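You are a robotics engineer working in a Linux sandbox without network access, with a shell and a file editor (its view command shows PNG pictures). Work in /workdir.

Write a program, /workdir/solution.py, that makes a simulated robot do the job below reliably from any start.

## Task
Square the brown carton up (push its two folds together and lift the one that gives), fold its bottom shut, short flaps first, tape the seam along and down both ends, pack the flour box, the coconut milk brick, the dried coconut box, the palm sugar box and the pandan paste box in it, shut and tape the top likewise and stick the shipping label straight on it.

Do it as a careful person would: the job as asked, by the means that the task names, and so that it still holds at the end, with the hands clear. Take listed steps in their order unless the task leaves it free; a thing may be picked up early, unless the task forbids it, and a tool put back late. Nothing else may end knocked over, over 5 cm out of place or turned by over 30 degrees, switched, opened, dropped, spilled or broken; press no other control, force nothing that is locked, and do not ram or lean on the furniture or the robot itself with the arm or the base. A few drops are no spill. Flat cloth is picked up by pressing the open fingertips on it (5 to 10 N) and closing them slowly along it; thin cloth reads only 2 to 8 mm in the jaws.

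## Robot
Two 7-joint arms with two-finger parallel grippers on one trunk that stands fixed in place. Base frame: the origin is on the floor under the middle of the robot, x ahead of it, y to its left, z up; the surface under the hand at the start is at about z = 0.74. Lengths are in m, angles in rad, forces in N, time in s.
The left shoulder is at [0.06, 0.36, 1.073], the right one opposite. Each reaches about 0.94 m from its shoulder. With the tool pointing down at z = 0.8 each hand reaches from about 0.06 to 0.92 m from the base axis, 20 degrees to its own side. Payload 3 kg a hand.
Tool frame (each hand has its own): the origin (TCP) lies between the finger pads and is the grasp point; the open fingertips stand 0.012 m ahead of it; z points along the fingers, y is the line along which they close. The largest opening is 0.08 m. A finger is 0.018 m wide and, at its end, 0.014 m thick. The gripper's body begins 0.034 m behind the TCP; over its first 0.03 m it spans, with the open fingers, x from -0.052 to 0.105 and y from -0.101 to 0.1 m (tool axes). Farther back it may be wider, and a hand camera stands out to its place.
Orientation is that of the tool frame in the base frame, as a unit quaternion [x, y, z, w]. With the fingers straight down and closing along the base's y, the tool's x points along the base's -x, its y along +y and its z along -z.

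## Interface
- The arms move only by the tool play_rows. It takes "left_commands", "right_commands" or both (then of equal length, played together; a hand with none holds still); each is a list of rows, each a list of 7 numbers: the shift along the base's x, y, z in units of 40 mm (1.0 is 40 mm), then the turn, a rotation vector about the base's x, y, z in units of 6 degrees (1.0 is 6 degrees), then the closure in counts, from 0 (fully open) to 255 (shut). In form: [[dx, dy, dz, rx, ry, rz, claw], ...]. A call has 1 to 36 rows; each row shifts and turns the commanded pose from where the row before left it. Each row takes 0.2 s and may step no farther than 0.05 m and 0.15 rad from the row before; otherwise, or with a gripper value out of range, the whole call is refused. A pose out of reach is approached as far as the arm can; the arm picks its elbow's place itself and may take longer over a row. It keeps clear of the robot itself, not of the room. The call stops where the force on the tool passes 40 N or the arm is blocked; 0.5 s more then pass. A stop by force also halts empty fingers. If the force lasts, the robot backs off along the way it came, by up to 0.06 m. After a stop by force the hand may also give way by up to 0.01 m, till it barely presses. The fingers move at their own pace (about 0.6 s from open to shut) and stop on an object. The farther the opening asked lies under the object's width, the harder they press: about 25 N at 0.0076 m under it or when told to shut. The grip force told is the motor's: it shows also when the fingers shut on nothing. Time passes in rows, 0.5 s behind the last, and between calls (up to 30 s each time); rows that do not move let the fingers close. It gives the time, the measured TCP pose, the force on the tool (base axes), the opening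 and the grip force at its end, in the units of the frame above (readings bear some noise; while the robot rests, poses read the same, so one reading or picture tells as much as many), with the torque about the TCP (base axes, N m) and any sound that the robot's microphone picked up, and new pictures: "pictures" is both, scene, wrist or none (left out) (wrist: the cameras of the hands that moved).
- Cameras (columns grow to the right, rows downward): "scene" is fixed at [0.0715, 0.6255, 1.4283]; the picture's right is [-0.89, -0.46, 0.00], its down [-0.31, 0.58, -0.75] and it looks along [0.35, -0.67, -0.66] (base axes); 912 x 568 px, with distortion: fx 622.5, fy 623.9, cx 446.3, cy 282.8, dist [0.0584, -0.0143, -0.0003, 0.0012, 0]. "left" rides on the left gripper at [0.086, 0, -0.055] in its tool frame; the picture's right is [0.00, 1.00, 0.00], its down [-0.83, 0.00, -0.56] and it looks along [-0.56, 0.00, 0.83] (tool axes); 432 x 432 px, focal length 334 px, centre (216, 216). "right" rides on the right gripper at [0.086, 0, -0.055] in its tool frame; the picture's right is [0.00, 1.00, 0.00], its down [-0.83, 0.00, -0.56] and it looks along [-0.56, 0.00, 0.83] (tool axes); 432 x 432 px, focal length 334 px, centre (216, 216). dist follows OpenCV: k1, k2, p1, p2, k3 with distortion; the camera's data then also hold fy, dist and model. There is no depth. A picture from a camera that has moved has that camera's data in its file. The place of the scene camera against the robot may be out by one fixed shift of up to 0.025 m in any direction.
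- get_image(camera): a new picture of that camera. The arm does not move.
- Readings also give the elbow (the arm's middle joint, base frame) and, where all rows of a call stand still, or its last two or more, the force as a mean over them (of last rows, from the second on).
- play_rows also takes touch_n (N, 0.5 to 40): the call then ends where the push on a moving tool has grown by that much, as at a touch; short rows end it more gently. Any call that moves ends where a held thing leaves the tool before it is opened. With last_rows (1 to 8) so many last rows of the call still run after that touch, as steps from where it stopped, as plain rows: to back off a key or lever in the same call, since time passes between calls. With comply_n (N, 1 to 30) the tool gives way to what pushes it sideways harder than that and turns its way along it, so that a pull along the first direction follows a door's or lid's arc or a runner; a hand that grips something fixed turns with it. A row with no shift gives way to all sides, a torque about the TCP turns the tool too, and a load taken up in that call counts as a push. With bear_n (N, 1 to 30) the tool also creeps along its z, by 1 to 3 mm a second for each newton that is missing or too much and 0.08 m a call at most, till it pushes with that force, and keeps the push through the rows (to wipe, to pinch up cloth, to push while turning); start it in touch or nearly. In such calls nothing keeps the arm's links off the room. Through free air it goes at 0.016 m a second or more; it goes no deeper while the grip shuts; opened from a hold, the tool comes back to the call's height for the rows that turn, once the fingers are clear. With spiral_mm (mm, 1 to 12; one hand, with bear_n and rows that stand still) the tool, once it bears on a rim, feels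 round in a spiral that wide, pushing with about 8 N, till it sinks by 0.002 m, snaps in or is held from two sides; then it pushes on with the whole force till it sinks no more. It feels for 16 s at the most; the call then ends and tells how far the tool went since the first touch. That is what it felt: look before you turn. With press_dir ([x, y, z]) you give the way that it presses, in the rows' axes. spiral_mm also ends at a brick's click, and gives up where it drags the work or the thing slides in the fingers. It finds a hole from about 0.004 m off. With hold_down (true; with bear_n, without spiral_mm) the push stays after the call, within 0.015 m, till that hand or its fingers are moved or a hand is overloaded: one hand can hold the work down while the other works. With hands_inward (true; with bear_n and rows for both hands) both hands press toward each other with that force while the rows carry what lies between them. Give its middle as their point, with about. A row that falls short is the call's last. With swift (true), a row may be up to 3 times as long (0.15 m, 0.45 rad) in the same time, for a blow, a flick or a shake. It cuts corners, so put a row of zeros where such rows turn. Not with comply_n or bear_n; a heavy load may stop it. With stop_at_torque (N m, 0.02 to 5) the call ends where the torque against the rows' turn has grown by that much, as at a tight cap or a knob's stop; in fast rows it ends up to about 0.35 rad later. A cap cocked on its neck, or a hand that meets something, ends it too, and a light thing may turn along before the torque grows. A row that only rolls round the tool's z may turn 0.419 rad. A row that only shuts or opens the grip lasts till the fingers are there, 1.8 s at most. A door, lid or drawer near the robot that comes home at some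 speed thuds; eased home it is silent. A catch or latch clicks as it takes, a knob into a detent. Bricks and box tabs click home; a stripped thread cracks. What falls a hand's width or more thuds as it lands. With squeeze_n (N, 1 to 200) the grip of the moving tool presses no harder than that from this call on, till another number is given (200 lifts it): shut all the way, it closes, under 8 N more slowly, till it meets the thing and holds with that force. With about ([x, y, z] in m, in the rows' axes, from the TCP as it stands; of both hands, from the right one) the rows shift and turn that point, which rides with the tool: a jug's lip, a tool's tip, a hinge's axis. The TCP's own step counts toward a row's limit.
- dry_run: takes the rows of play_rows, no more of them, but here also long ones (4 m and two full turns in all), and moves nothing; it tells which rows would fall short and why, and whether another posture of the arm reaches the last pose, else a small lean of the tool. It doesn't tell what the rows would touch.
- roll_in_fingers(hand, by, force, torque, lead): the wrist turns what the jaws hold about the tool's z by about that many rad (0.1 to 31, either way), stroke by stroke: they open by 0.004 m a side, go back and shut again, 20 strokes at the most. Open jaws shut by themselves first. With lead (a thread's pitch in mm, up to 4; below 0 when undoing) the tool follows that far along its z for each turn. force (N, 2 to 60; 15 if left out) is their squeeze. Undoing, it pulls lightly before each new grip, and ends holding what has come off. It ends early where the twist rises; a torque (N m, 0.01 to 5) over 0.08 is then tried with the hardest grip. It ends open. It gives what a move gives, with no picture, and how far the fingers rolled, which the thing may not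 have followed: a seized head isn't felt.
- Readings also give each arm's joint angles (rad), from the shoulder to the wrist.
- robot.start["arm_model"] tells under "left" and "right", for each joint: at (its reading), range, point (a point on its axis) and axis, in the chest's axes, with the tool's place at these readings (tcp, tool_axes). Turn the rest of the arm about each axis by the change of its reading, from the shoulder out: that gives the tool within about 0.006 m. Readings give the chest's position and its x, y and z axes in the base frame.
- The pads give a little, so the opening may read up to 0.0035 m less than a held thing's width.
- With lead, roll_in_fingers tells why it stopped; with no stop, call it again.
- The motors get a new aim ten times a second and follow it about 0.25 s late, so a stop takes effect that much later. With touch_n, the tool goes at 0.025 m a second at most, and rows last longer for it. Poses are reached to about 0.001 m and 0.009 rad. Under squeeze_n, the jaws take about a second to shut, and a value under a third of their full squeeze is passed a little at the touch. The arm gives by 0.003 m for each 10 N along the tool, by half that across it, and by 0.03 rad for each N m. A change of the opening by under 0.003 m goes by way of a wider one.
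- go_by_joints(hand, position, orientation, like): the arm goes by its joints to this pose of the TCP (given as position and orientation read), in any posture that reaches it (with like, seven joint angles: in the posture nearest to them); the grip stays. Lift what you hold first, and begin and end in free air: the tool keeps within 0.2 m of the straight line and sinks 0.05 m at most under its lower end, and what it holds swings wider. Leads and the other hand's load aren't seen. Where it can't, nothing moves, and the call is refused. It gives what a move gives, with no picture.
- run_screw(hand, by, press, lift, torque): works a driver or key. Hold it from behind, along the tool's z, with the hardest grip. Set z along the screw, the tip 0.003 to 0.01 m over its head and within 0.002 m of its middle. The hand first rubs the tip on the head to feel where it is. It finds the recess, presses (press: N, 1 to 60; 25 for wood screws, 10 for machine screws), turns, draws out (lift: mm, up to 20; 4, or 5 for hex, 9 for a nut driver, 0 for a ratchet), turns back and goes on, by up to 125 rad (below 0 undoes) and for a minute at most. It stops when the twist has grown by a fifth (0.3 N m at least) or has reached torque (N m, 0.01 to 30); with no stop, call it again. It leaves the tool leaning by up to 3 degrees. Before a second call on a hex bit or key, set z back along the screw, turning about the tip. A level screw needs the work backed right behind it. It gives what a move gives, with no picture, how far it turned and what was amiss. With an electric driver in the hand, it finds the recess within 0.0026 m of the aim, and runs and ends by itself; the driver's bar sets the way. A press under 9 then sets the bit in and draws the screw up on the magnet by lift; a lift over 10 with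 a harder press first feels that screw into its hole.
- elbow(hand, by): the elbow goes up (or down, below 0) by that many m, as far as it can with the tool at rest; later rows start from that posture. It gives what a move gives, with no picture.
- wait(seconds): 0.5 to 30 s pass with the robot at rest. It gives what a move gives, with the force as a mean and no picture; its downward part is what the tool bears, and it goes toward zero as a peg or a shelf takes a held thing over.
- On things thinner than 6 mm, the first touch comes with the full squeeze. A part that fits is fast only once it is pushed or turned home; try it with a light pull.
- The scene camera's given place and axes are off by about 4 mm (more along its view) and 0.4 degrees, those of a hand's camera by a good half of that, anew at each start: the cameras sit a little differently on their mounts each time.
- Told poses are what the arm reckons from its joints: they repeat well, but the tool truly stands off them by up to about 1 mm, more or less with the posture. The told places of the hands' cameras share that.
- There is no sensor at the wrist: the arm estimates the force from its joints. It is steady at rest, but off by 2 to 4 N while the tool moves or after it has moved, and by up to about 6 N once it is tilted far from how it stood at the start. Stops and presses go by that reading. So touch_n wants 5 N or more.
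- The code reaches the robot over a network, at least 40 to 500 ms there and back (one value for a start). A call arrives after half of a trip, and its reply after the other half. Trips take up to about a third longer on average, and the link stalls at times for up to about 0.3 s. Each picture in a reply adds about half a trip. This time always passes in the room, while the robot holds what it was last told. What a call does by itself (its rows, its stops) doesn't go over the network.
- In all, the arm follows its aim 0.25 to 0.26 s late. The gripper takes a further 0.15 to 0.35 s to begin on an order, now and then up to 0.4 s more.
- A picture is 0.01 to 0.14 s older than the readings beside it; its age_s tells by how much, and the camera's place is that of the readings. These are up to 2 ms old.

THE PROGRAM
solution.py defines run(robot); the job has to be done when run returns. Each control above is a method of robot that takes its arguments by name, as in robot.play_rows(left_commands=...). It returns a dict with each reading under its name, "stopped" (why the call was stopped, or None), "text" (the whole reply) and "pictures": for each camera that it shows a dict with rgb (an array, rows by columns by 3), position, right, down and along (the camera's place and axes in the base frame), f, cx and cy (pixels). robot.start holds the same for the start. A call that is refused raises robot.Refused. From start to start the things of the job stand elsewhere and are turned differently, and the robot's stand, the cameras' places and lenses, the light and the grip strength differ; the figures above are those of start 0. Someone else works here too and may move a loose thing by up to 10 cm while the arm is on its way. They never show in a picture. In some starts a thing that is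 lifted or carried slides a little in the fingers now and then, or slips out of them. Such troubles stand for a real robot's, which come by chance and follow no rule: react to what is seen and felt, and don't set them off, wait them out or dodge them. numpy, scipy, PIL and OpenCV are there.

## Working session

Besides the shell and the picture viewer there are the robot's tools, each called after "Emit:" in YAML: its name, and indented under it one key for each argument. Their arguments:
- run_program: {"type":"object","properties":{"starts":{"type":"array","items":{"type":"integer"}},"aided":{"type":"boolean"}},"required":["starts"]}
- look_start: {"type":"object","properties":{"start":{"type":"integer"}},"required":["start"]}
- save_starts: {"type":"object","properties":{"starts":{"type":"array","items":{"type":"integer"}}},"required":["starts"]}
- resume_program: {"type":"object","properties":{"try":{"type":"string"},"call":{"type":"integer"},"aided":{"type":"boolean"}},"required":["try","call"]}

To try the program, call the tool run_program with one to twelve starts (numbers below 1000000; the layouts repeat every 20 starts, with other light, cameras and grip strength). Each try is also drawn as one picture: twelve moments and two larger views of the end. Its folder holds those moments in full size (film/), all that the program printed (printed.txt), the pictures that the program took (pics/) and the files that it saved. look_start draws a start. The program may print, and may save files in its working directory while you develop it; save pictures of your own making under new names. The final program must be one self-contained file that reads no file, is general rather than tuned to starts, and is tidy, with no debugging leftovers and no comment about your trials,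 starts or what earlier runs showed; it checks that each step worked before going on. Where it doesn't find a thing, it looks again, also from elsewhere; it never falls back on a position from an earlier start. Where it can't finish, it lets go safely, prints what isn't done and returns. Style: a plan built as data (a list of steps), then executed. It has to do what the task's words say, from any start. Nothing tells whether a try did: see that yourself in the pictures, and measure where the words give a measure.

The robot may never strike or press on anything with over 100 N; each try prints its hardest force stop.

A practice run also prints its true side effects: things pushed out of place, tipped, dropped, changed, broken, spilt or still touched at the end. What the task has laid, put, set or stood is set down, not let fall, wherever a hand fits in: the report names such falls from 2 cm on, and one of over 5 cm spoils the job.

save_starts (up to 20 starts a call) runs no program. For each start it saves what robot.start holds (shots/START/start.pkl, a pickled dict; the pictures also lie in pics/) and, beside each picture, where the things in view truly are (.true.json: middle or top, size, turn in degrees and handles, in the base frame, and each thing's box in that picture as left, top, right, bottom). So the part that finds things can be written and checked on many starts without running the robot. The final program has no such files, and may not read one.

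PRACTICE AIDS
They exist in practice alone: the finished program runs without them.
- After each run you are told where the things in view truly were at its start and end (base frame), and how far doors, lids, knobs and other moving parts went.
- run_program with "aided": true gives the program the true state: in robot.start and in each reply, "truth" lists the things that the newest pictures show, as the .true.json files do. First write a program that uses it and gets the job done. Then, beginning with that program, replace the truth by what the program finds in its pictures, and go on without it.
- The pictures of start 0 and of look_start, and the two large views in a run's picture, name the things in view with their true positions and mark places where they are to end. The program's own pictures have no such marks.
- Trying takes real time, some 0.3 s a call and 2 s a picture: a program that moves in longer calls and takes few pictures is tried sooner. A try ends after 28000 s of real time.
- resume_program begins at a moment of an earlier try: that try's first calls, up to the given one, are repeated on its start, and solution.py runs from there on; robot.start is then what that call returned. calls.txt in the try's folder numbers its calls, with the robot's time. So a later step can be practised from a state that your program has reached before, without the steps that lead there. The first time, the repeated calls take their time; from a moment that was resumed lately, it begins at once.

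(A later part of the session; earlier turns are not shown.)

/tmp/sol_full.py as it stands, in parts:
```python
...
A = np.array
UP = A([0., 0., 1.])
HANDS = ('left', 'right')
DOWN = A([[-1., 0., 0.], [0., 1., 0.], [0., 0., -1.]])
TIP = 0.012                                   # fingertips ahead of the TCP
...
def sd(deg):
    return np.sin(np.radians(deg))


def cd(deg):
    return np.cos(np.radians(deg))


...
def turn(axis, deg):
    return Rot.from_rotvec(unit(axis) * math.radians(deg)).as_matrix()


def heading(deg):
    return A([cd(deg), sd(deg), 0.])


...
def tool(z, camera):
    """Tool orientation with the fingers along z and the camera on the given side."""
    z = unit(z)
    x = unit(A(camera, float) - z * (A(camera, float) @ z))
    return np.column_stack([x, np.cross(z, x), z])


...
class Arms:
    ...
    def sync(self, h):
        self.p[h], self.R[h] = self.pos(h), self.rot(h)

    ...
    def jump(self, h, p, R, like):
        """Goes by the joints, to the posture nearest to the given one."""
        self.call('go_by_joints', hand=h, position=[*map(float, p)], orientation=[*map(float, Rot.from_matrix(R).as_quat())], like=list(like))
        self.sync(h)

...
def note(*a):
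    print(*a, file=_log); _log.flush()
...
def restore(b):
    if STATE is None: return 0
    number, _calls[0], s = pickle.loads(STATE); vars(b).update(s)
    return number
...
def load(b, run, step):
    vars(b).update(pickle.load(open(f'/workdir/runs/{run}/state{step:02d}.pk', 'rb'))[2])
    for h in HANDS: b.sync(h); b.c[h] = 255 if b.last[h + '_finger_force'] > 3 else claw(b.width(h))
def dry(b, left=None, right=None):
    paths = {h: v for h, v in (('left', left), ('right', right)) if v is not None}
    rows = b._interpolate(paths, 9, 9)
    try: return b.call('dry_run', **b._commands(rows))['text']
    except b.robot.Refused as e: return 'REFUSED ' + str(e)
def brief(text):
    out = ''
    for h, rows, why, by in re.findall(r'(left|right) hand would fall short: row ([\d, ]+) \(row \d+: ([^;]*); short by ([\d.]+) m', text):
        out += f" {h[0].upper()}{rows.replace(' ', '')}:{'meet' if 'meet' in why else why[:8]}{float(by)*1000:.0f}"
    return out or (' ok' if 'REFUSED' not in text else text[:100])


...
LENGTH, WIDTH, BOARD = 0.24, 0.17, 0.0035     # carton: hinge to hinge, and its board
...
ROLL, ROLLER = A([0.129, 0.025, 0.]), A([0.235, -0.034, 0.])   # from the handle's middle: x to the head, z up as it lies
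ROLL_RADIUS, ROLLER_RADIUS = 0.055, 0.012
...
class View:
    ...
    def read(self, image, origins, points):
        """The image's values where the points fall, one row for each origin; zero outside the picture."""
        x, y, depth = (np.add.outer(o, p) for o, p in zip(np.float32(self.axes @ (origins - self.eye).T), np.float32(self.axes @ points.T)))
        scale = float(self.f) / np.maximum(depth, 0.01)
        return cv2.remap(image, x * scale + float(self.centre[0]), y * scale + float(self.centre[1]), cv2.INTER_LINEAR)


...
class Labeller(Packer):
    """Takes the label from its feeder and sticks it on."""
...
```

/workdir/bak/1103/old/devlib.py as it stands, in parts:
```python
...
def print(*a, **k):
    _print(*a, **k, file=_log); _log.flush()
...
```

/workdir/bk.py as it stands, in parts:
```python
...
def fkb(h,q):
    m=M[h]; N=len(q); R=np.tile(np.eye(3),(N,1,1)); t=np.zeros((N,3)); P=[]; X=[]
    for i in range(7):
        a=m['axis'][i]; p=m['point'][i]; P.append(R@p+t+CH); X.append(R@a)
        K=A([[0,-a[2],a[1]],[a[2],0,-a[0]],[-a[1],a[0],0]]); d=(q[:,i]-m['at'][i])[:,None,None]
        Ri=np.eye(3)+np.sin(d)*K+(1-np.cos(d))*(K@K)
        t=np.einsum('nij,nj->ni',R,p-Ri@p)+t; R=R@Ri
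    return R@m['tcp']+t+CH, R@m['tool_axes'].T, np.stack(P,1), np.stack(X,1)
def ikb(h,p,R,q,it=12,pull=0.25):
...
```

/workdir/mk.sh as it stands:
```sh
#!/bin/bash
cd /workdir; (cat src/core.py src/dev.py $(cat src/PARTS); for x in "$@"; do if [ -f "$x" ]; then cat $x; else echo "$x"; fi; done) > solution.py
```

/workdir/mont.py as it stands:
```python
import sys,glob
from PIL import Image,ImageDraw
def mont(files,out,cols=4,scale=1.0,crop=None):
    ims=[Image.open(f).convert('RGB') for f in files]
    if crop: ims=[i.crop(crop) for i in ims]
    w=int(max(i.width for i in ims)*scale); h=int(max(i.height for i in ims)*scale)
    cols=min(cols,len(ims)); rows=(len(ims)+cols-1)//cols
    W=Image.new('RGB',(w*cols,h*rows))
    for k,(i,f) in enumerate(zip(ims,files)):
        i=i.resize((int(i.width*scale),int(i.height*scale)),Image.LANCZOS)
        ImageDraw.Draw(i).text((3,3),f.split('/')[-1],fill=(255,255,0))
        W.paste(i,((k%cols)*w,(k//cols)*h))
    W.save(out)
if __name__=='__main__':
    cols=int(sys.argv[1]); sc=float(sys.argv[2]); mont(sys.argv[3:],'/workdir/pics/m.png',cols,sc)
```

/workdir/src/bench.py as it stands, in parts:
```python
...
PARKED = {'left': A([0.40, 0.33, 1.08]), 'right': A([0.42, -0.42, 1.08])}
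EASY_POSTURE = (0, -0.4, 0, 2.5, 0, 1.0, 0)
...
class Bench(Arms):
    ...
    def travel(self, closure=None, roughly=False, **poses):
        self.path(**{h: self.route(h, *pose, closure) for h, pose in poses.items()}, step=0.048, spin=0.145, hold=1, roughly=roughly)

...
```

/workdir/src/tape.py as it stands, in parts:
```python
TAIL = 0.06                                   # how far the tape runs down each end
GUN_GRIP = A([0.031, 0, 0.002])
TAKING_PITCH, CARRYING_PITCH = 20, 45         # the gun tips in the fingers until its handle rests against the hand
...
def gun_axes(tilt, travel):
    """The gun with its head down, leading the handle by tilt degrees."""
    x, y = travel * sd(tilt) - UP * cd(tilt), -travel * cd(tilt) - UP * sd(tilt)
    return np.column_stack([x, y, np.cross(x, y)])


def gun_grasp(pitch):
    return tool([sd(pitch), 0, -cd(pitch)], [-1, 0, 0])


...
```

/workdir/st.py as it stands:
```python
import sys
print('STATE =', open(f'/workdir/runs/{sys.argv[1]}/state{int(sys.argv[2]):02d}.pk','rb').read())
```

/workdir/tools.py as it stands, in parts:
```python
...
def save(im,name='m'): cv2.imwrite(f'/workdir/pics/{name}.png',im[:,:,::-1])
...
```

```bash
cd /workdir; ls runs/065_start4/film | tail -4; python3 - <<'EOF'
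from PIL import Image
import glob,pickle,cv2,numpy as np
f=sorted(glob.glob('/workdir/runs/065_start4/film/*'))
im=Image.open([x for x in f if '11' in x.split('/')[-1][:3]][0] if 0 else f[11]); print(f[11], im.size)
w,h=im.size; a=np.array(im.crop((int(w*.45),int(h*.25),int(w*.8),int(h*.85))).resize((432,432)).convert('RGB'))
L=[a]
for run,st in ((4,7),(4,22),(0,7),(7,7),(13,7)):
    p=sorted(glob.glob(f'/workdir/runs/065_start{run}/s*_{st:02d}l.pkl'))[-1]; L.append(cv2.imdecode(pickle.load(open(p,'rb'))['rgb'],1))
Image.fromarray(np.vstack([np.hstack(L[:3]),np.hstack(L[3:])])).save('/workdir/pics/m.png')
EOF
n=$(grep -n '^7 tape' runs/065_start4/log.txt | cut -d: -f1); ./lg4 065_start4 $n $((n+92)) | cut -c1-120 | tail -30
```

```text
08_676s.png
09_837s.png
10_1170s.png
11_1242s.png
/workdir/runs/065_start4/film/11_1242s.png (640, 400)
[(-0.11, 0.01, 10)] #102 L -3 0 13 R 629 -233 1137 0.6 -0.6 -0.9 shift 0.0 0.0 w21.9 515 -96 -49.9 bB=90.0 fB=90.0 
[(-0.11, 0.01, 10)] #103 L -2 0 12 R 629 -233 1135 rip 0.1 0.3 6.5 shift 0.0 -4.1 w21.9 515 -96 -49.9 bB=90.3 fB=90.3 
[(-0.05, 0.01, 10)] #104 L -2 0 13 R 591 -187 1135 rip rip -0.9 -0.2 6.8 shift 0.0 -4.1 w21.9 515 -96 -49.9 bB=90.3 fB=9
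[(0, 0.01, -5)] #106 L 1 -1 1 R 526 -108 1147 rip rip rip -0.2 -0.3 8.6 shift 0.0 -4.1 w21.9 516 -96 -49.8 bB=90.2 fB=90
[(0.06, 0.01, -20)] #107 L 0 -0 1 R 453 -20 1144 rip rip -1.7 -0.5 7.2 shift 0.0 -3.5 w21.9 516 -96 -49.8 bB=90.2 fB=90.
[(0.09, 0.01, -30)] #108 L -0 -2 1 R 413 30 1133 rip rip 0.0 -1.4 5.6 shift 0.0 -3.5 w21.9 516 -96 -49.7 bB=90.2 fB=90.3
[(0.113, 0.01, -40)] #109 L -1 -1 0 R 378 74 1117 -0.4 -0.7 4.6 shift 0.0 -4.2 w21.9 511 -92 -49.7 bB=90.2 fB=90.3 
[(0.123, 0.01, -45)] #110 L -1 -2 0 R 362 94 1106 1.8 -1.1 4.9 shift 0.0 -5.8 w21.9 507 -90 -49.9 bB=90.3 fB=90.3 
[(0.143, 0.006, -59)] #111 L -1 -1 0 R 326 139 1072 2.0 -1.1 -1.9 shift 0.0 0.0 w21.9 518 -97 -49.7 bB=90.3 fB=90.2 
[(0.143, -0.012, -59)] #116 L -2 1 15 R 326 139 1055 1.1 -1.5 -1.3 shift 0.0 0.0 w21.9 518 -96 -49.7 bB=90.3 fB=90.2 
[(0.129, -0.014, -59)] #117 L -2 1 15 R 333 128 1052 4.5 -1.6 -2.2 shift 0.0 0.0 w22.1 517 -97 -49.4 bB=90.3 fB=90.2 
[(0.129, -0.06, -59)] #118 L -1 1 15 R 334 129 1007 4.6 -0.9 0.2 shift 0.0 0.0 w22.1 517 -97 -49.4 bB=90.3 fB=90.2 
[(0.129, -0.06, -52)] #119 L -1 0 15 R 346 115 1025 4.9 -0.8 -1.3 shift 0.0 0.0 w22.1 517 -97 -49.3 bB=90.3 fB=90.2 
[(0.129, -0.06, -46)] #120 L -2 -0 15 R 356 102 1038 4.7 0.1 -1.2 shift 0.0 0.0 w22.1 517 -97 -49.3 bB=90.3 fB=90.2 
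[(0.129, -0.06, -41)] #121 L -2 -1 16 R 365 90 1049 snap 6.1 -0.4 -2.7 shift 0.0 0.0 w22.1 517 -97 -49.3 bB=90.3 fB=90.2
[(0.175, -0.06, -41)] #122 L -2 -1 15 R 337 125 1048 0.3 0.5 -2.9 shift 0.0 0.0 w22.1 517 -97 -49.3 bB=90.3 fB=90.2 unro
[way] #124 L 0 -2 1 R 586 -498 1201 8 put the gun back #126 t=442 real=474 
[gun down] #129 L -0 -0 1 R 599 -505 775 9 swing it back #131 t=457 real=489 carton 0.27 @ 516 -97 -50 err -1.8 0.2 -1.2
[clamp] #136 L -4 4 -0 R 610 -201 893 F 5 -8 -1 w31 
[turned] #138 L 0 9 0 R 522 -237 906 F -1 -13 0 w31 
[down] #139 L -0 9 1 R 522 -237 894 F 0 -14 1 w31 10 turn it on its side #141 t=486 real=514 carton 0.29 @ 514 -97 -90 e
[clamp] #146 L -0 12 2 R 543 -234 901 F 1 -16 -0 w30 
[turned] #148 L 2 9 -0 R 519 -246 864 F -2 -11 0 w30 
[down] #149 L -0 9 6 R 520 -246 854 F -2 -11 6 w30 11 turn it top up #151 t=513 real=536 carton 0.41 @ 540 -109 -88 err 
[clamp] #156 L -1 10 3 R 586 -244 890 F 0 -18 -0 w30 
[turned] #158 L 1 9 1 R 461 -236 842 F -2 -12 -0 w30 
[down] #159 L 1 11 0 R 462 -236 831 F -0 -12 3 w30 12 set it clear of the boxes #161 t=541 real=563 carton 0.27 @ 521 -9
[clamp] #166 L -2 9 2 R 532 -231 824 F 1 -13 -2 w31 
[turned] #168 L -0 8 1 R 521 -267 836 F 1 -12 -0 w31 
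[down] #169 L -1 7 0 R 522 -267 825 F 1 -12 -1 w31 
```

View /workdir/pics/m.png

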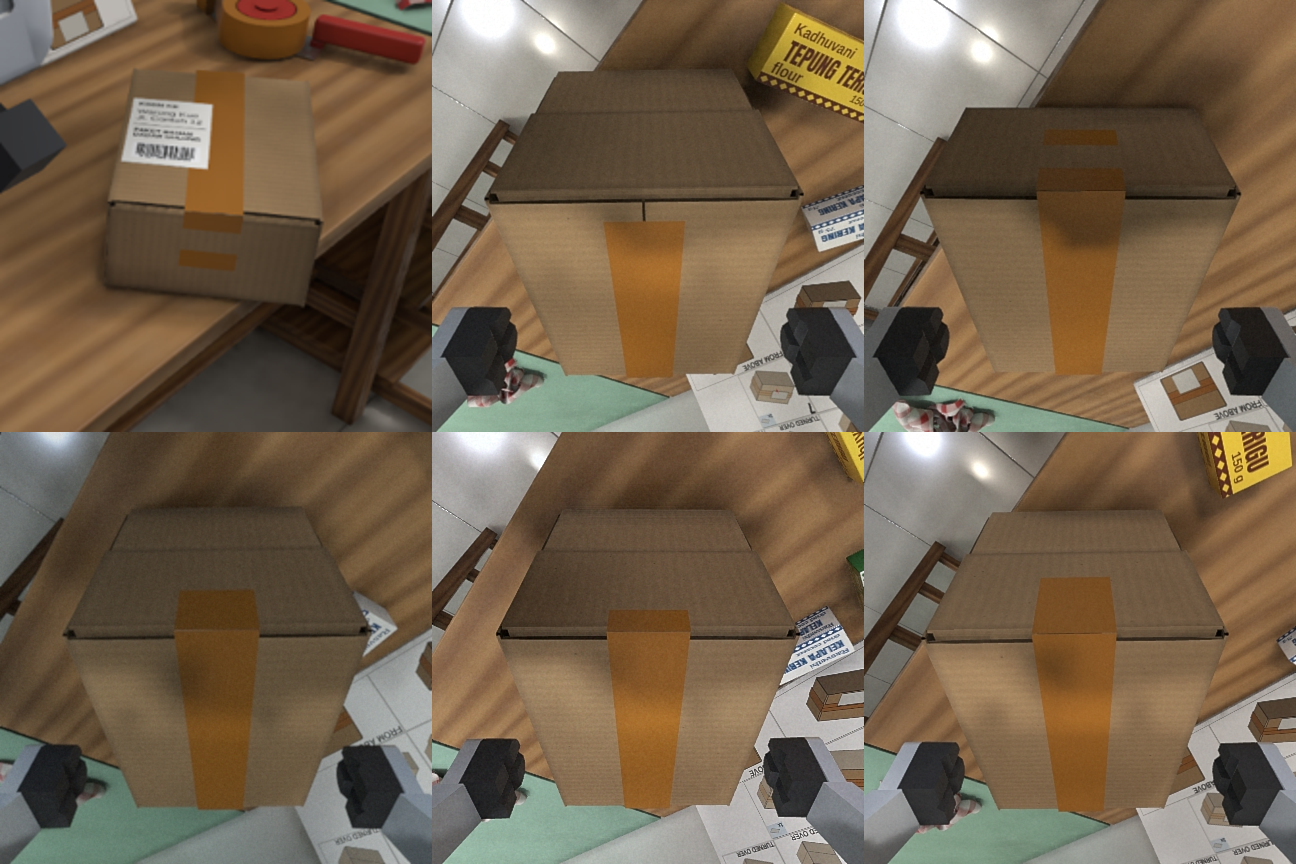

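```bash
cd /workdir; cat > lg5 <<'EOF'
#!/usr/bin/env python3
import sys,re,glob
for d in sorted(glob.glob(f'/workdir/runs/{sys.argv[1]}*'),key=lambda d:int(d.split('start')[1])):
    L=open(d+'/log.txt').read().split('\n'); o=d.split('_')[1]
    for i,l in enumerate(L):
        if 'gun in hand' in l: o+='\n  G '+' '.join(l.split()[3:6])
        m=re.match(r'\s*\[\((.*)\)\] #',l)
        if m and 'shift' in L[i+1]:
            s=[float(x) for x in re.findall(r'-?[\d.]+(?:e-\d+)?',m.group(1).replace('np.float64',''))]; f=L[i+1].split()
            snd=''.join(x[0].upper() for x in re.findall('rip|snap',l))
            wall=abs(s[0])>.1215
            o+=f" |{s[1]*1000:.0f},{s[2]:.0f} {f[0]} s{float(f[4]):.0f} {f[6][1:]}{snd}" if wall else f" /{s[0]*1000:.0f} {f[2]}{snd}"
    print(o)
EOF
chmod +x lg5; ./lg5 065
```

```text
start0
  G 2.4 -0.2 -1.5
  G 1.4 -0.5 -1.7 |-60,20 -4.9 s0 22.1 |-12,20 -4.2 s0 22.3R /-114 0.9 /-110 6.3R /-50 5.7RR /0 9.7RR /60 5.3RRR /90 6.7RR /113 4.6R |10,-45 -1.4 s0 22.0 |6,-59 0.4 s0 22.0 |-12,-59 0.9 s0 22.0 |-14,-59 2.5 s0 22.1R |-14,-59 3.3 s-3 22.7R |-60,-59 2.6 s-3 22.7 |-60,-52 2.7 s-3 22.7 |-60,-46 0.8 s-3 22.7 |-60,-41 5.5 s-3 22.7S |-60,-41 0.2 s-3 22.5
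start4
  G -0.2 -0.3 -1.3
  G -1.3 -0.2 -2.0 |-60,20 -5.3 s0 22.1 |-12,20 -2.7 s0 22.1RR /-114 -0.6 /-110 -0.9 /-110 6.5R /-50 6.8RR /0 8.6RRR /60 7.2RR /90 5.6RR /113 4.6 |10,-45 1.8 s0 21.9 |6,-59 2.0 s0 21.9 |-12,-59 1.1 s0 21.9 |-14,-59 4.5 s0 22.1 |-60,-59 4.6 s0 22.1 |-60,-52 4.9 s0 22.1 |-60,-46 4.7 s0 22.1 |-60,-41 6.1 s0 22.1S |-60,-41 0.3 s0 22.1
  G 0.8 0.4 -1.6
  G 0.4 -0.7 -1.2 |-60,20 -4.6 s0 22.1R |-60,20 -5.0 s2 22.1 |-12,20 -4.4 s2 22.3SRR /-114 0.2 /-110 0.7 /-110 6.5R /-50 8.2RR /0 9.5RRR /60 8.3RR /90 6.6RR /113 3.5R |10,-45 4.3 s0 21.9 |6,-59 2.9 s0 21.9 |-12,-59 0.1 s0 21.9 |-14,-59 5.5 s0 22.1R |-60,-59 4.6 s0 22.1 |-60,-52 5.1 s0 22.1SR |-60,-52 0.9 s0 22.1
start7
  G 1.4 -0.6 -1.1
  G 0.5 0.6 -2.1 |-60,20 -5.3 s0 21.8 |-12,20 -5.6 s0 21.8 |-60,20 0.5 s0 21.8 |-60,20 -3.5 s0 21.8 |-60,20 -7.5 s4 22.2 |-12,20 -5.6 s4 22.2RR /-114 -2.7 /-110 1.1 /-110 6.8R /-50 4.7RR /0 5.4RR /60 8.6RRR /90 5.1RR /113 4.2R |10,-45 -2.1 s0 21.8 |6,-59 -1.9 s0 21.8 |-12,-59 0.8 s0 21.8 |-14,-59 5.7 s0 22.2R |-60,-59 3.4 s0 22.2 |-60,-52 1.5 s0 22.2 |-60,-46 1.5 s0 22.2 |-60,-41 3.0 s0 22.2S |-60,-41 -1.6 s0 22.2
start13
  G -1.1 -0.1 -1.6
  G -2.0 -0.4 -1.8 |-60,20 -4.6 s0 21.9 |-60,20 -5.5 s2 21.9 |-12,20 -4.1 s2 21.9RR /-114 -0.2 /-110 -0.1 /-110 5.1R /-110 7.3 /-50 6.5RR /0 9.2RR /60 5.3RRR /90 5.6RR /113 5.9R |10,-45 -1.7 s0 21.9 |6,-59 -0.5 s0 21.9 |-12,-59 -1.6 s0 21.9 |-14,-59 2.5 s0 21.9 |-14,-59 4.1 s-3 21.9R |-14,-59 4.7 s-4 22.1 |-60,-59 5.2 s-4 22.1RR |-60,-52 4.7 s-4 22.1 |-60,-46 4.3 s-4 22.1 |-60,-41 5.9 s-4 22.1S |-60,-41 -1.6 s-4 22.1
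```

```bash
cd /workdir; cat > exp/u4.py <<'EOF'
def run(robot):
    self = b = Labeller(robot); LIMIT[:] = [400, 900]; restore(b)
    for h in HANDS: b.sync(h)
    b.c = {'left': 0, 'right': 255}
    b.travel(0, left=(PARKED['left'], DOWN)); b.jump('left', PARKED['left'], DOWN, EASY_POSTURE)
    grip, grasp = GUN_GRIP - [0.001, 0, 0], gun_grasp(CARRYING_PITCH)
    end, ride = LENGTH / 2 + BOARD + ROLLER_RADIUS, ROLLER_RADIUS - 0.002
    for ztop in (0.9305, 0.848):
      for yaw in (-57, -50, -43):
        for x, y in ((.42, -.08), (.42, -.15), (.49, -.11), (.54, -.10), (.54, -.17)):
          line = ''
          for b1, b2 in ((38, -68), (50, -76)):
            top, t, w = A([x, y, ztop]), -heading(yaw), heading(yaw + 90)
            def pose(along, up, tilt):
                G = gun_axes(tilt, t)
                return top + t * along + UP * up + G @ (grip - ROLLER), G @ grasp
            V = tool(-UP, t); hold = top + t * 0.08 + UP * TIP
            d = heading(80); S = tool(-d * sd(35) - UP * cd(35), d); st = top + w * 0.045 - t * 0.055
            st = st - S[:, 2] * TIP
            away = (A([x + 0.05, y + 0.42, 1.08]), S)
            rows = [((hold + UP * 0.1, V), pose(-end - 0.04, 0.06, b1)), ((hold, V), pose(-end, -TAIL, b1)), ((hold, V), pose(-end, 0.012, b1)), ((hold, V), pose(-0.11, ride, 10)), ((hold, V), pose(-0.05, ride, 10)),
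                    (away, pose(-0.05, ride, 10)), (away, pose(0, ride, -5)), (away, pose(0.06, ride, -15)), (away, pose(0.11, ride, -25)), (away, pose(end, ride, b2)),
                    ((st + UP * 0.05 + w * 0.03, S), pose(end, ride, b2)), ((st, S), pose(end, ride, b2)), ((st, S), pose(end, -TAIL, b2)), ((st, S), pose(end, -TAIL, -36)), ((st, S), pose(end + 0.03, -TAIL, -36)),
                    (away, pose(end + 0.03, -TAIL, -36)), (away, pose(end + 0.02, 0.04, -36))]
            line += f' | {b1}' + brief(dry(b, [r[0] for r in rows], [r[1] for r in rows]))
          note(ztop, yaw, x, y, line)
EOF
./mk.sh /tmp/st.py exp/u4.py
```

```text
(no output)
```

Emit:
resume_program:
  try: "057_start4"
  call: 88
  aided: true

```text
start 4: the program ran to its end; ended at 356 s after 62 calls; force stops 0; side effects: kit gun is still touched; picture: runs/066_start4/film.png
truly, at the start (base frame, m): brown carton middle [0.518, -0.103, 0.742], turned -90.0 degrees; flour box middle [0.556, 0.106, 0.76], turned 20.0 degrees; brown carton inside top [0.473, -0.103, 0.828], turned -90.0 degrees; coconut milk brick middle [0.492, 0.274, 0.758], turned -14.0 degrees; dried coconut box middle [0.75, 0.028, 0.759], turned -112.0 degrees; palm sugar box middle [0.741, -0.165, 0.757], turned 2.0 degrees; pandan paste box middle [0.663, 0.21, 0.757], turned -151.0 degrees; shipping label middle [0.79, 0.185, 0.815], turned -59.0 degrees; wooden pusher middle [0.603, 0.325, 0.781], turned -90.0 degrees; brown carton back top flap middle [0.612, -0.273, 0.752], turned to 0.0 degrees (shut 90.0, open 0.0); brown carton front top flap middle [0.612, -0.103, 0.742], turned to 0.0 degrees (shut 90.0, open 0.0); brown carton back wall middle [0.518, -0.273, 0.752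], turned to 178.0 degrees (shut 90.0, open 0.0); brown carton left top flap middle [0.608, -0.068, 0.749], turned to 0.0 degrees (shut 90.0, open 0.0); crank handle middle [0.49, 0.376, 0.753], turned 0.0 degrees; carton leaflet middle [0.932, -0.185, 0.873], turned -90.0 degrees; brown carton left wall middle [0.518, -0.068, 0.749], turned to 2.0 degrees (shut 90.0, open 0.0)
truly, at the end (base frame, m): brown carton middle [0.443, -0.146, 0.876], turned -56.0 degrees; flour box middle [0.556, 0.106, 0.76], turned 20.0 degrees; brown carton inside top [0.514, -0.097, 0.921], turned -56.0 degrees; coconut milk brick middle [0.492, 0.274, 0.758], turned -14.0 degrees; dried coconut box middle [0.75, 0.028, 0.759], turned -112.0 degrees; palm sugar box middle [0.741, -0.165, 0.757], turned 2.0 degrees; pandan paste box middle [0.663, 0.21, 0.757], turned -151.0 degrees; shipping label middle [0.79, 0.185, 0.815], turned -59.0 degrees; red tape gun middle [0.595, -0.447, 1.16], turned 65.0 degrees; crank handle middle [0.49, 0.376, 0.753], turned 0.0 degrees; wooden pusher middle [0.603, 0.325, 0.781], turned -90.0 degrees; brown carton left wall middle [0.446, 0.003, 0.876], turned to 89.9 degrees (shut 90.0, open 0.0); brown carton left bottom flap middle [0.47, -0.032, 0.925], turned to 87.2 degrees (shut 90.0, open 0.0); pinned roller middle [0.544, 0.57, 0.763], turned -180.0 degrees; brown carton right bottom flap middle [0.559, -0.162, 0.925], turned to 87.2 degrees (shut 90.0, open 0.0); brown carton left top flap middle [0.446, 0.003, 0.787], turned to -0.0 degrees (shut 90.0, open 0.0)
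truly, parts that move: brown carton back top flap turns from 90 (shut) to 0 (open) degrees: 0 at the start, 0 to 0 on the way, 0 at the end; brown carton front top flap turns from 90 (shut) to 0 (open) degrees: 0 at the start, 0 to 0 on the way, 0 at the end; brown carton back wall turns from 90 (shut) to 0 (open) degrees: 178 at the start, 90.1 to 178 on the way, 90.1 at the end; brown carton left top flap turns from 90 (shut) to 0 (open) degrees: 0 at the start, 0 to 0 on the way, -0 at the end; brown carton left wall turns from 90 (shut) to 0 (open) degrees: 2 at the start, 2 to 89.9 on the way, 89.9 at the end; brown carton left bottom flap turns from 90 (shut) to 0 (open) degrees: 87.2 at the start, 87.2 to 87.2 on the way, 87.2 at the end; brown carton back bottom flap turns from 90 (shut) to 0 (open) degrees: 48.8 at the start, 48.8 to 48.8 on the way, 48.8 at the end; brown carton front bottom flap turns from 90 (shut) to 0 (open) degrees: 48.4 at the start, 48.4 to 48.4 on the way, 48.4 at the end
```

```bash
cd /workdir; cut -c1-250 runs/066_start4/log.txt; sed -n '/^1 push/,/^2 set/p;/^10 turn/,$p' runs/065_start13/log.txt | cut -c1-170
```

```text
0.9305 -57 0.42 -0.08  | 38 L11:meet128 R13:meet70 | 50 L11,12,13:meet281 R10,15:meet4
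0.9305 -57 0.42 -0.15  | 38 ok | 50 ok
0.9305 -57 0.49 -0.11  | 38 ok | 50 R10,15:meet4
0.9305 -57 0.54 -0.1  | 38 ok | 50 R15,16:meet28
0.9305 -57 0.54 -0.17  | 38 ok | 50 ok
0.9305 -50 0.42 -0.08  | 38 ok | 50 ok
0.9305 -50 0.42 -0.15  | 38 ok | 50 ok
0.9305 -50 0.49 -0.11  | 38 ok | 50 ok
0.9305 -50 0.54 -0.1  | 38 ok | 50 ok
0.9305 -50 0.54 -0.17  | 38 ok | 50 ok
0.9305 -43 0.42 -0.08  | 38 ok | 50 ok
0.9305 -43 0.42 -0.15  | 38 ok | 50 ok
0.9305 -43 0.49 -0.11  | 38 ok | 50 ok
0.9305 -43 0.54 -0.1  | 38 ok | 50 ok
0.9305 -43 0.54 -0.17  | 38 ok | 50 ok
0.848 -57 0.42 -0.08  | 38 L11:meet31 | 50 ok
0.848 -57 0.42 -0.15  | 38 ok | 50 ok
0.848 -57 0.49 -0.11  | 38 ok | 50 ok
0.848 -57 0.54 -0.1  | 38 ok | 50 ok
0.848 -57 0.54 -0.17  | 38 ok | 50 ok
0.848 -50 0.42 -0.08  | 38 ok | 50 ok
0.848 -50 0.42 -0.15  | 38 ok | 50 ok
0.848 -50 0.49 -0.11  | 38 ok | 50 ok
0.848 -50 0.54 -0.1  | 38 ok | 50 ok
0.848 -50 0.54 -0.17  | 38 ok | 50 ok
0.848 -43 0.42 -0.08  | 38 ok | 50 ok
0.848 -43 0.42 -0.15  | 38 ok | 50 ok
0.848 -43 0.49 -0.11  | 38 ok | 50 ok
0.848 -43 0.54 -0.1  | 38 ok | 50 ok
0.848 -43 0.54 -0.17  | 38 ok | 50 ok
1 push the folds together #6 t=8 real=19
   carton 0.46 @ 529 -66 -95 err 0.3 -1.4 0.2  bW=178 lW=2 rW=2 (s6)
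  [beside] #11 |L 540 68 756 F -0 3 -0 w46 |R 504 -368 758 F 2 -1 2 w46
STOPPED stopped in row 9 (right hand): the force on the tool changed by as much as was asked; the commanded pose now lies on the row's line, as far along as the tool got
  [touch] #12 |L 541 71 755 F 0 2 -0 w46 |R 505 -356 757 F 1 -1 -1 w46
  [given] #15 |L 542 79 755 F 3 21 1 w46 |R 505 -346 767 F -1 -21 0 w46
STOPPED stopped in row 12 (right hand): the force on the tool passed its limit at 45 N (the readings are from after the stop); the commanded pose is now the measured one
TROUBLE ['push_folds_together:830', 'both:783', 'path:166'] stopped in row 12 (right hand): the force on the tool passed its limit at 45 N (the readings are from after th
  [trouble] #16 |L 543 84 754 F 1 1 0 w46 |R 508 -326 862 F -0 -0 0 w46
   carton 0.49 @ 532 -48 -95 err 0.7 -1.0 -0.2  bW=178 lW=2 rW=2 (s8)
  [beside] #29 |L 544 86 755 F 0 0 1 w46 |R 504 -350 758 F 1 -1 -0 w46
STOPPED stopped in row 9 (right hand): the force on the tool changed by as much as was asked; the commanded pose now lies on the row's line, as far along as the tool got
  [touch] #30 |L 544 89 755 F 2 3 -1 w46 |R 505 -337 758 F -0 -1 1 w46
  [given] #33 |L 546 96 755 F 2 18 1 w46 |R 506 -328 769 F -3 -18 -1 w46
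  [risen] #34 |L 542 52 764 F -0 4 -1 w46 |R 517 -206 900 F -0 -6 1 w46
   shear 54 0.13 0.12 0.19 0.17 0.17 0.16 0.19 0.25 0.44 0.17 0.09 0.14 0.14 0.11 0.14
   carton 0.44 @ 524 -136 -95 err 0.6 0.9 -0.2  bW=126 lW=54 (s9)
2 set the carton square #39 t=114 real=117
10 turn it on its side #161 t=484 real=515
   carton 0.31 @ 476 -97 -89 err 0.1 1.2 0.6 z 136 up -1.00 res 1 rW=90 (s31)
   spot 476 -100 room 14
  [clamp] #166 |L 495 44 899 F -1 7 -0 w30 |R 500 -233 899 F 0 -4 2 w30
  [turned] #168 |L 455 41 862 F -0 3 -2 w30 |R 455 -236 861 F -2 -4 2 w30
  [down] #169 |L 455 40 850 F -1 3 1 w30 |R 456 -236 851 F -0 -5 4 w30
11 turn it top up #171 t=509 real=536
   carton 0.35 @ 485 -97 -88 err 0.1 0.9 0.4 z 89 up -0.00 res 1 rW=90 (s33)
   spot 476 -70 room 13
  [clamp] #176 |L 514 45 889 F -2 6 -0 w30 |R 524 -232 888 F -0 -5 0 w30
  [turned] #178 |L 416 71 841 F -3 2 4 w29 |R 419 -205 842 F -2 -4 12 w30
STOPPED stopped in row 3 (right hand): the force on the tool passed its limit at 40 N (the readings are from after the stop); the commanded pose is now the measured one
TROUBLE ['move_carton:911', 'both:783', 'path:166'] stopped in row 3 (right hand): the force on the tool passed its limit at 40 N (the readings are from after the stop); 
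  [trouble] #179 |L 417 71 837 F 0 2 -2 w30 |R 418 -206 836 F -1 -1 2 w30
   carton 0.28 @ 493 -67 -89 err 0.9 -0.9 -0.1 z 52 up 1.00 res 1 rW=90 (s35)
   spot 476 -70 room 13
STOPPED stopped in row 25 (left hand): the force on the tool passed its limit at 58 N (the readings are from after the stop); the commanded pose is now the measured one
TROUBLE ['move_carton:904', 'both:783', 'path:166'] stopped in row 25 (left hand): the force on the tool passed its limit at 58 N (the readings are from after the stop); 
  [trouble] #191 |L 439 87 867 F 0 1 -0 w30 |R 436 -226 852 F -0 -2 3 w30
```

```bash
cd /workdir; python3 - <<'EOF'
from bk import *
for h in M:
    q=M[h]['at'][None]; p,R,P,X=fkb(h,q)
    print(h,q.round(2)); 
    for i in range(3,7): print(i+1,((P[0,i]-p[0])@R[0]).round(3),(X[0,i]@R[0]).round(2))
def rep(h,p,R):
    q=A([[0,-.4,0,2.5,0,1,0.]]); q,e,m=ikb(h,p[None],R[None],q,it=40); pp,RR,P,X=fkb(h,q); print(h,q.round(2),e.round(3),'elbow',P[0,3].round(3),'W',P[0,5].round(3),'ax6',X[0,5].round(2),'j5',P[0,4].round(3),X[0,4].round(2))
R=turn(UP,88)@DOWN
for l in (6,-6): rep('right',A([.596,-.24,.798]),turn(R[:,0],l)@R); print((turn(R[:,0],l)@R)[:,2].round(2))
u=heading(-90); rep('left',A([.492,-.171,.784]),tool(u*sd(13)-UP*cd(13),[-1,0,0]))
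EOF
python3 mont.py 3 0.7 runs/065_start0/film/{09,10,11}* runs/065_start7/film/{09,10,11}*
```

```text
left [[ 0.07  0.02 -0.    2.12 -0.    1.01  0.07]]
4 [ 0.456  0.03  -0.343] [-0.07  1.    0.  ]
5 [ 0.088  0.006 -0.207] [ 0.84  0.06 -0.53]
6 [ 0.088  0.006 -0.207] [-0.07  1.   -0.  ]
7 [-0.  -0.  -0.1] [-0. -0. -1.]
right [[ 0.16  0.23  0.08  1.89 -0.02  1.02  0.25]]
4 [ 0.444 -0.111 -0.338] [ 0.23  0.97 -0.02]
5 [ 0.085 -0.022 -0.207] [-0.82  0.21  0.53]
6 [ 0.085 -0.022 -0.207] [0.25 0.97 0.  ]
7 [-0.   0.  -0.1] [-0. -0.  1.]
right [[ 0.17  0.47  0.04  2.27 -0.14  0.3  -1.2 ]] [0.] elbow [ 0.273 -0.319  1.317] W [ 0.492 -0.268  0.995] ax6 [-0.33  0.94 -0.04] j5 [ 0.492 -0.268  0.995] [ 0.38  0.09 -0.92]
[ 0.1  -0.   -0.99]
right [[ 0.19  0.51  0.02  2.13  0.02  0.6  -1.34]] [0.] elbow [ 0.281 -0.315  1.309] W [ 0.532 -0.258  1.013] ax6 [-0.19  0.98  0.02] j5 [ 0.532 -0.258  1.013] [ 0.47  0.11 -0.88]
[-0.1   0.   -0.99]
left [[ 0.62  0.79  0.26  1.78 -0.07  0.43  0.85]] [0.] elbow [0.276 0.179 1.239] W [ 0.434 -0.06   0.971] ax6 [ 0.75  0.64 -0.15] j5 [ 0.434 -0.06   0.971] [-0.27  0.51  0.82]
```

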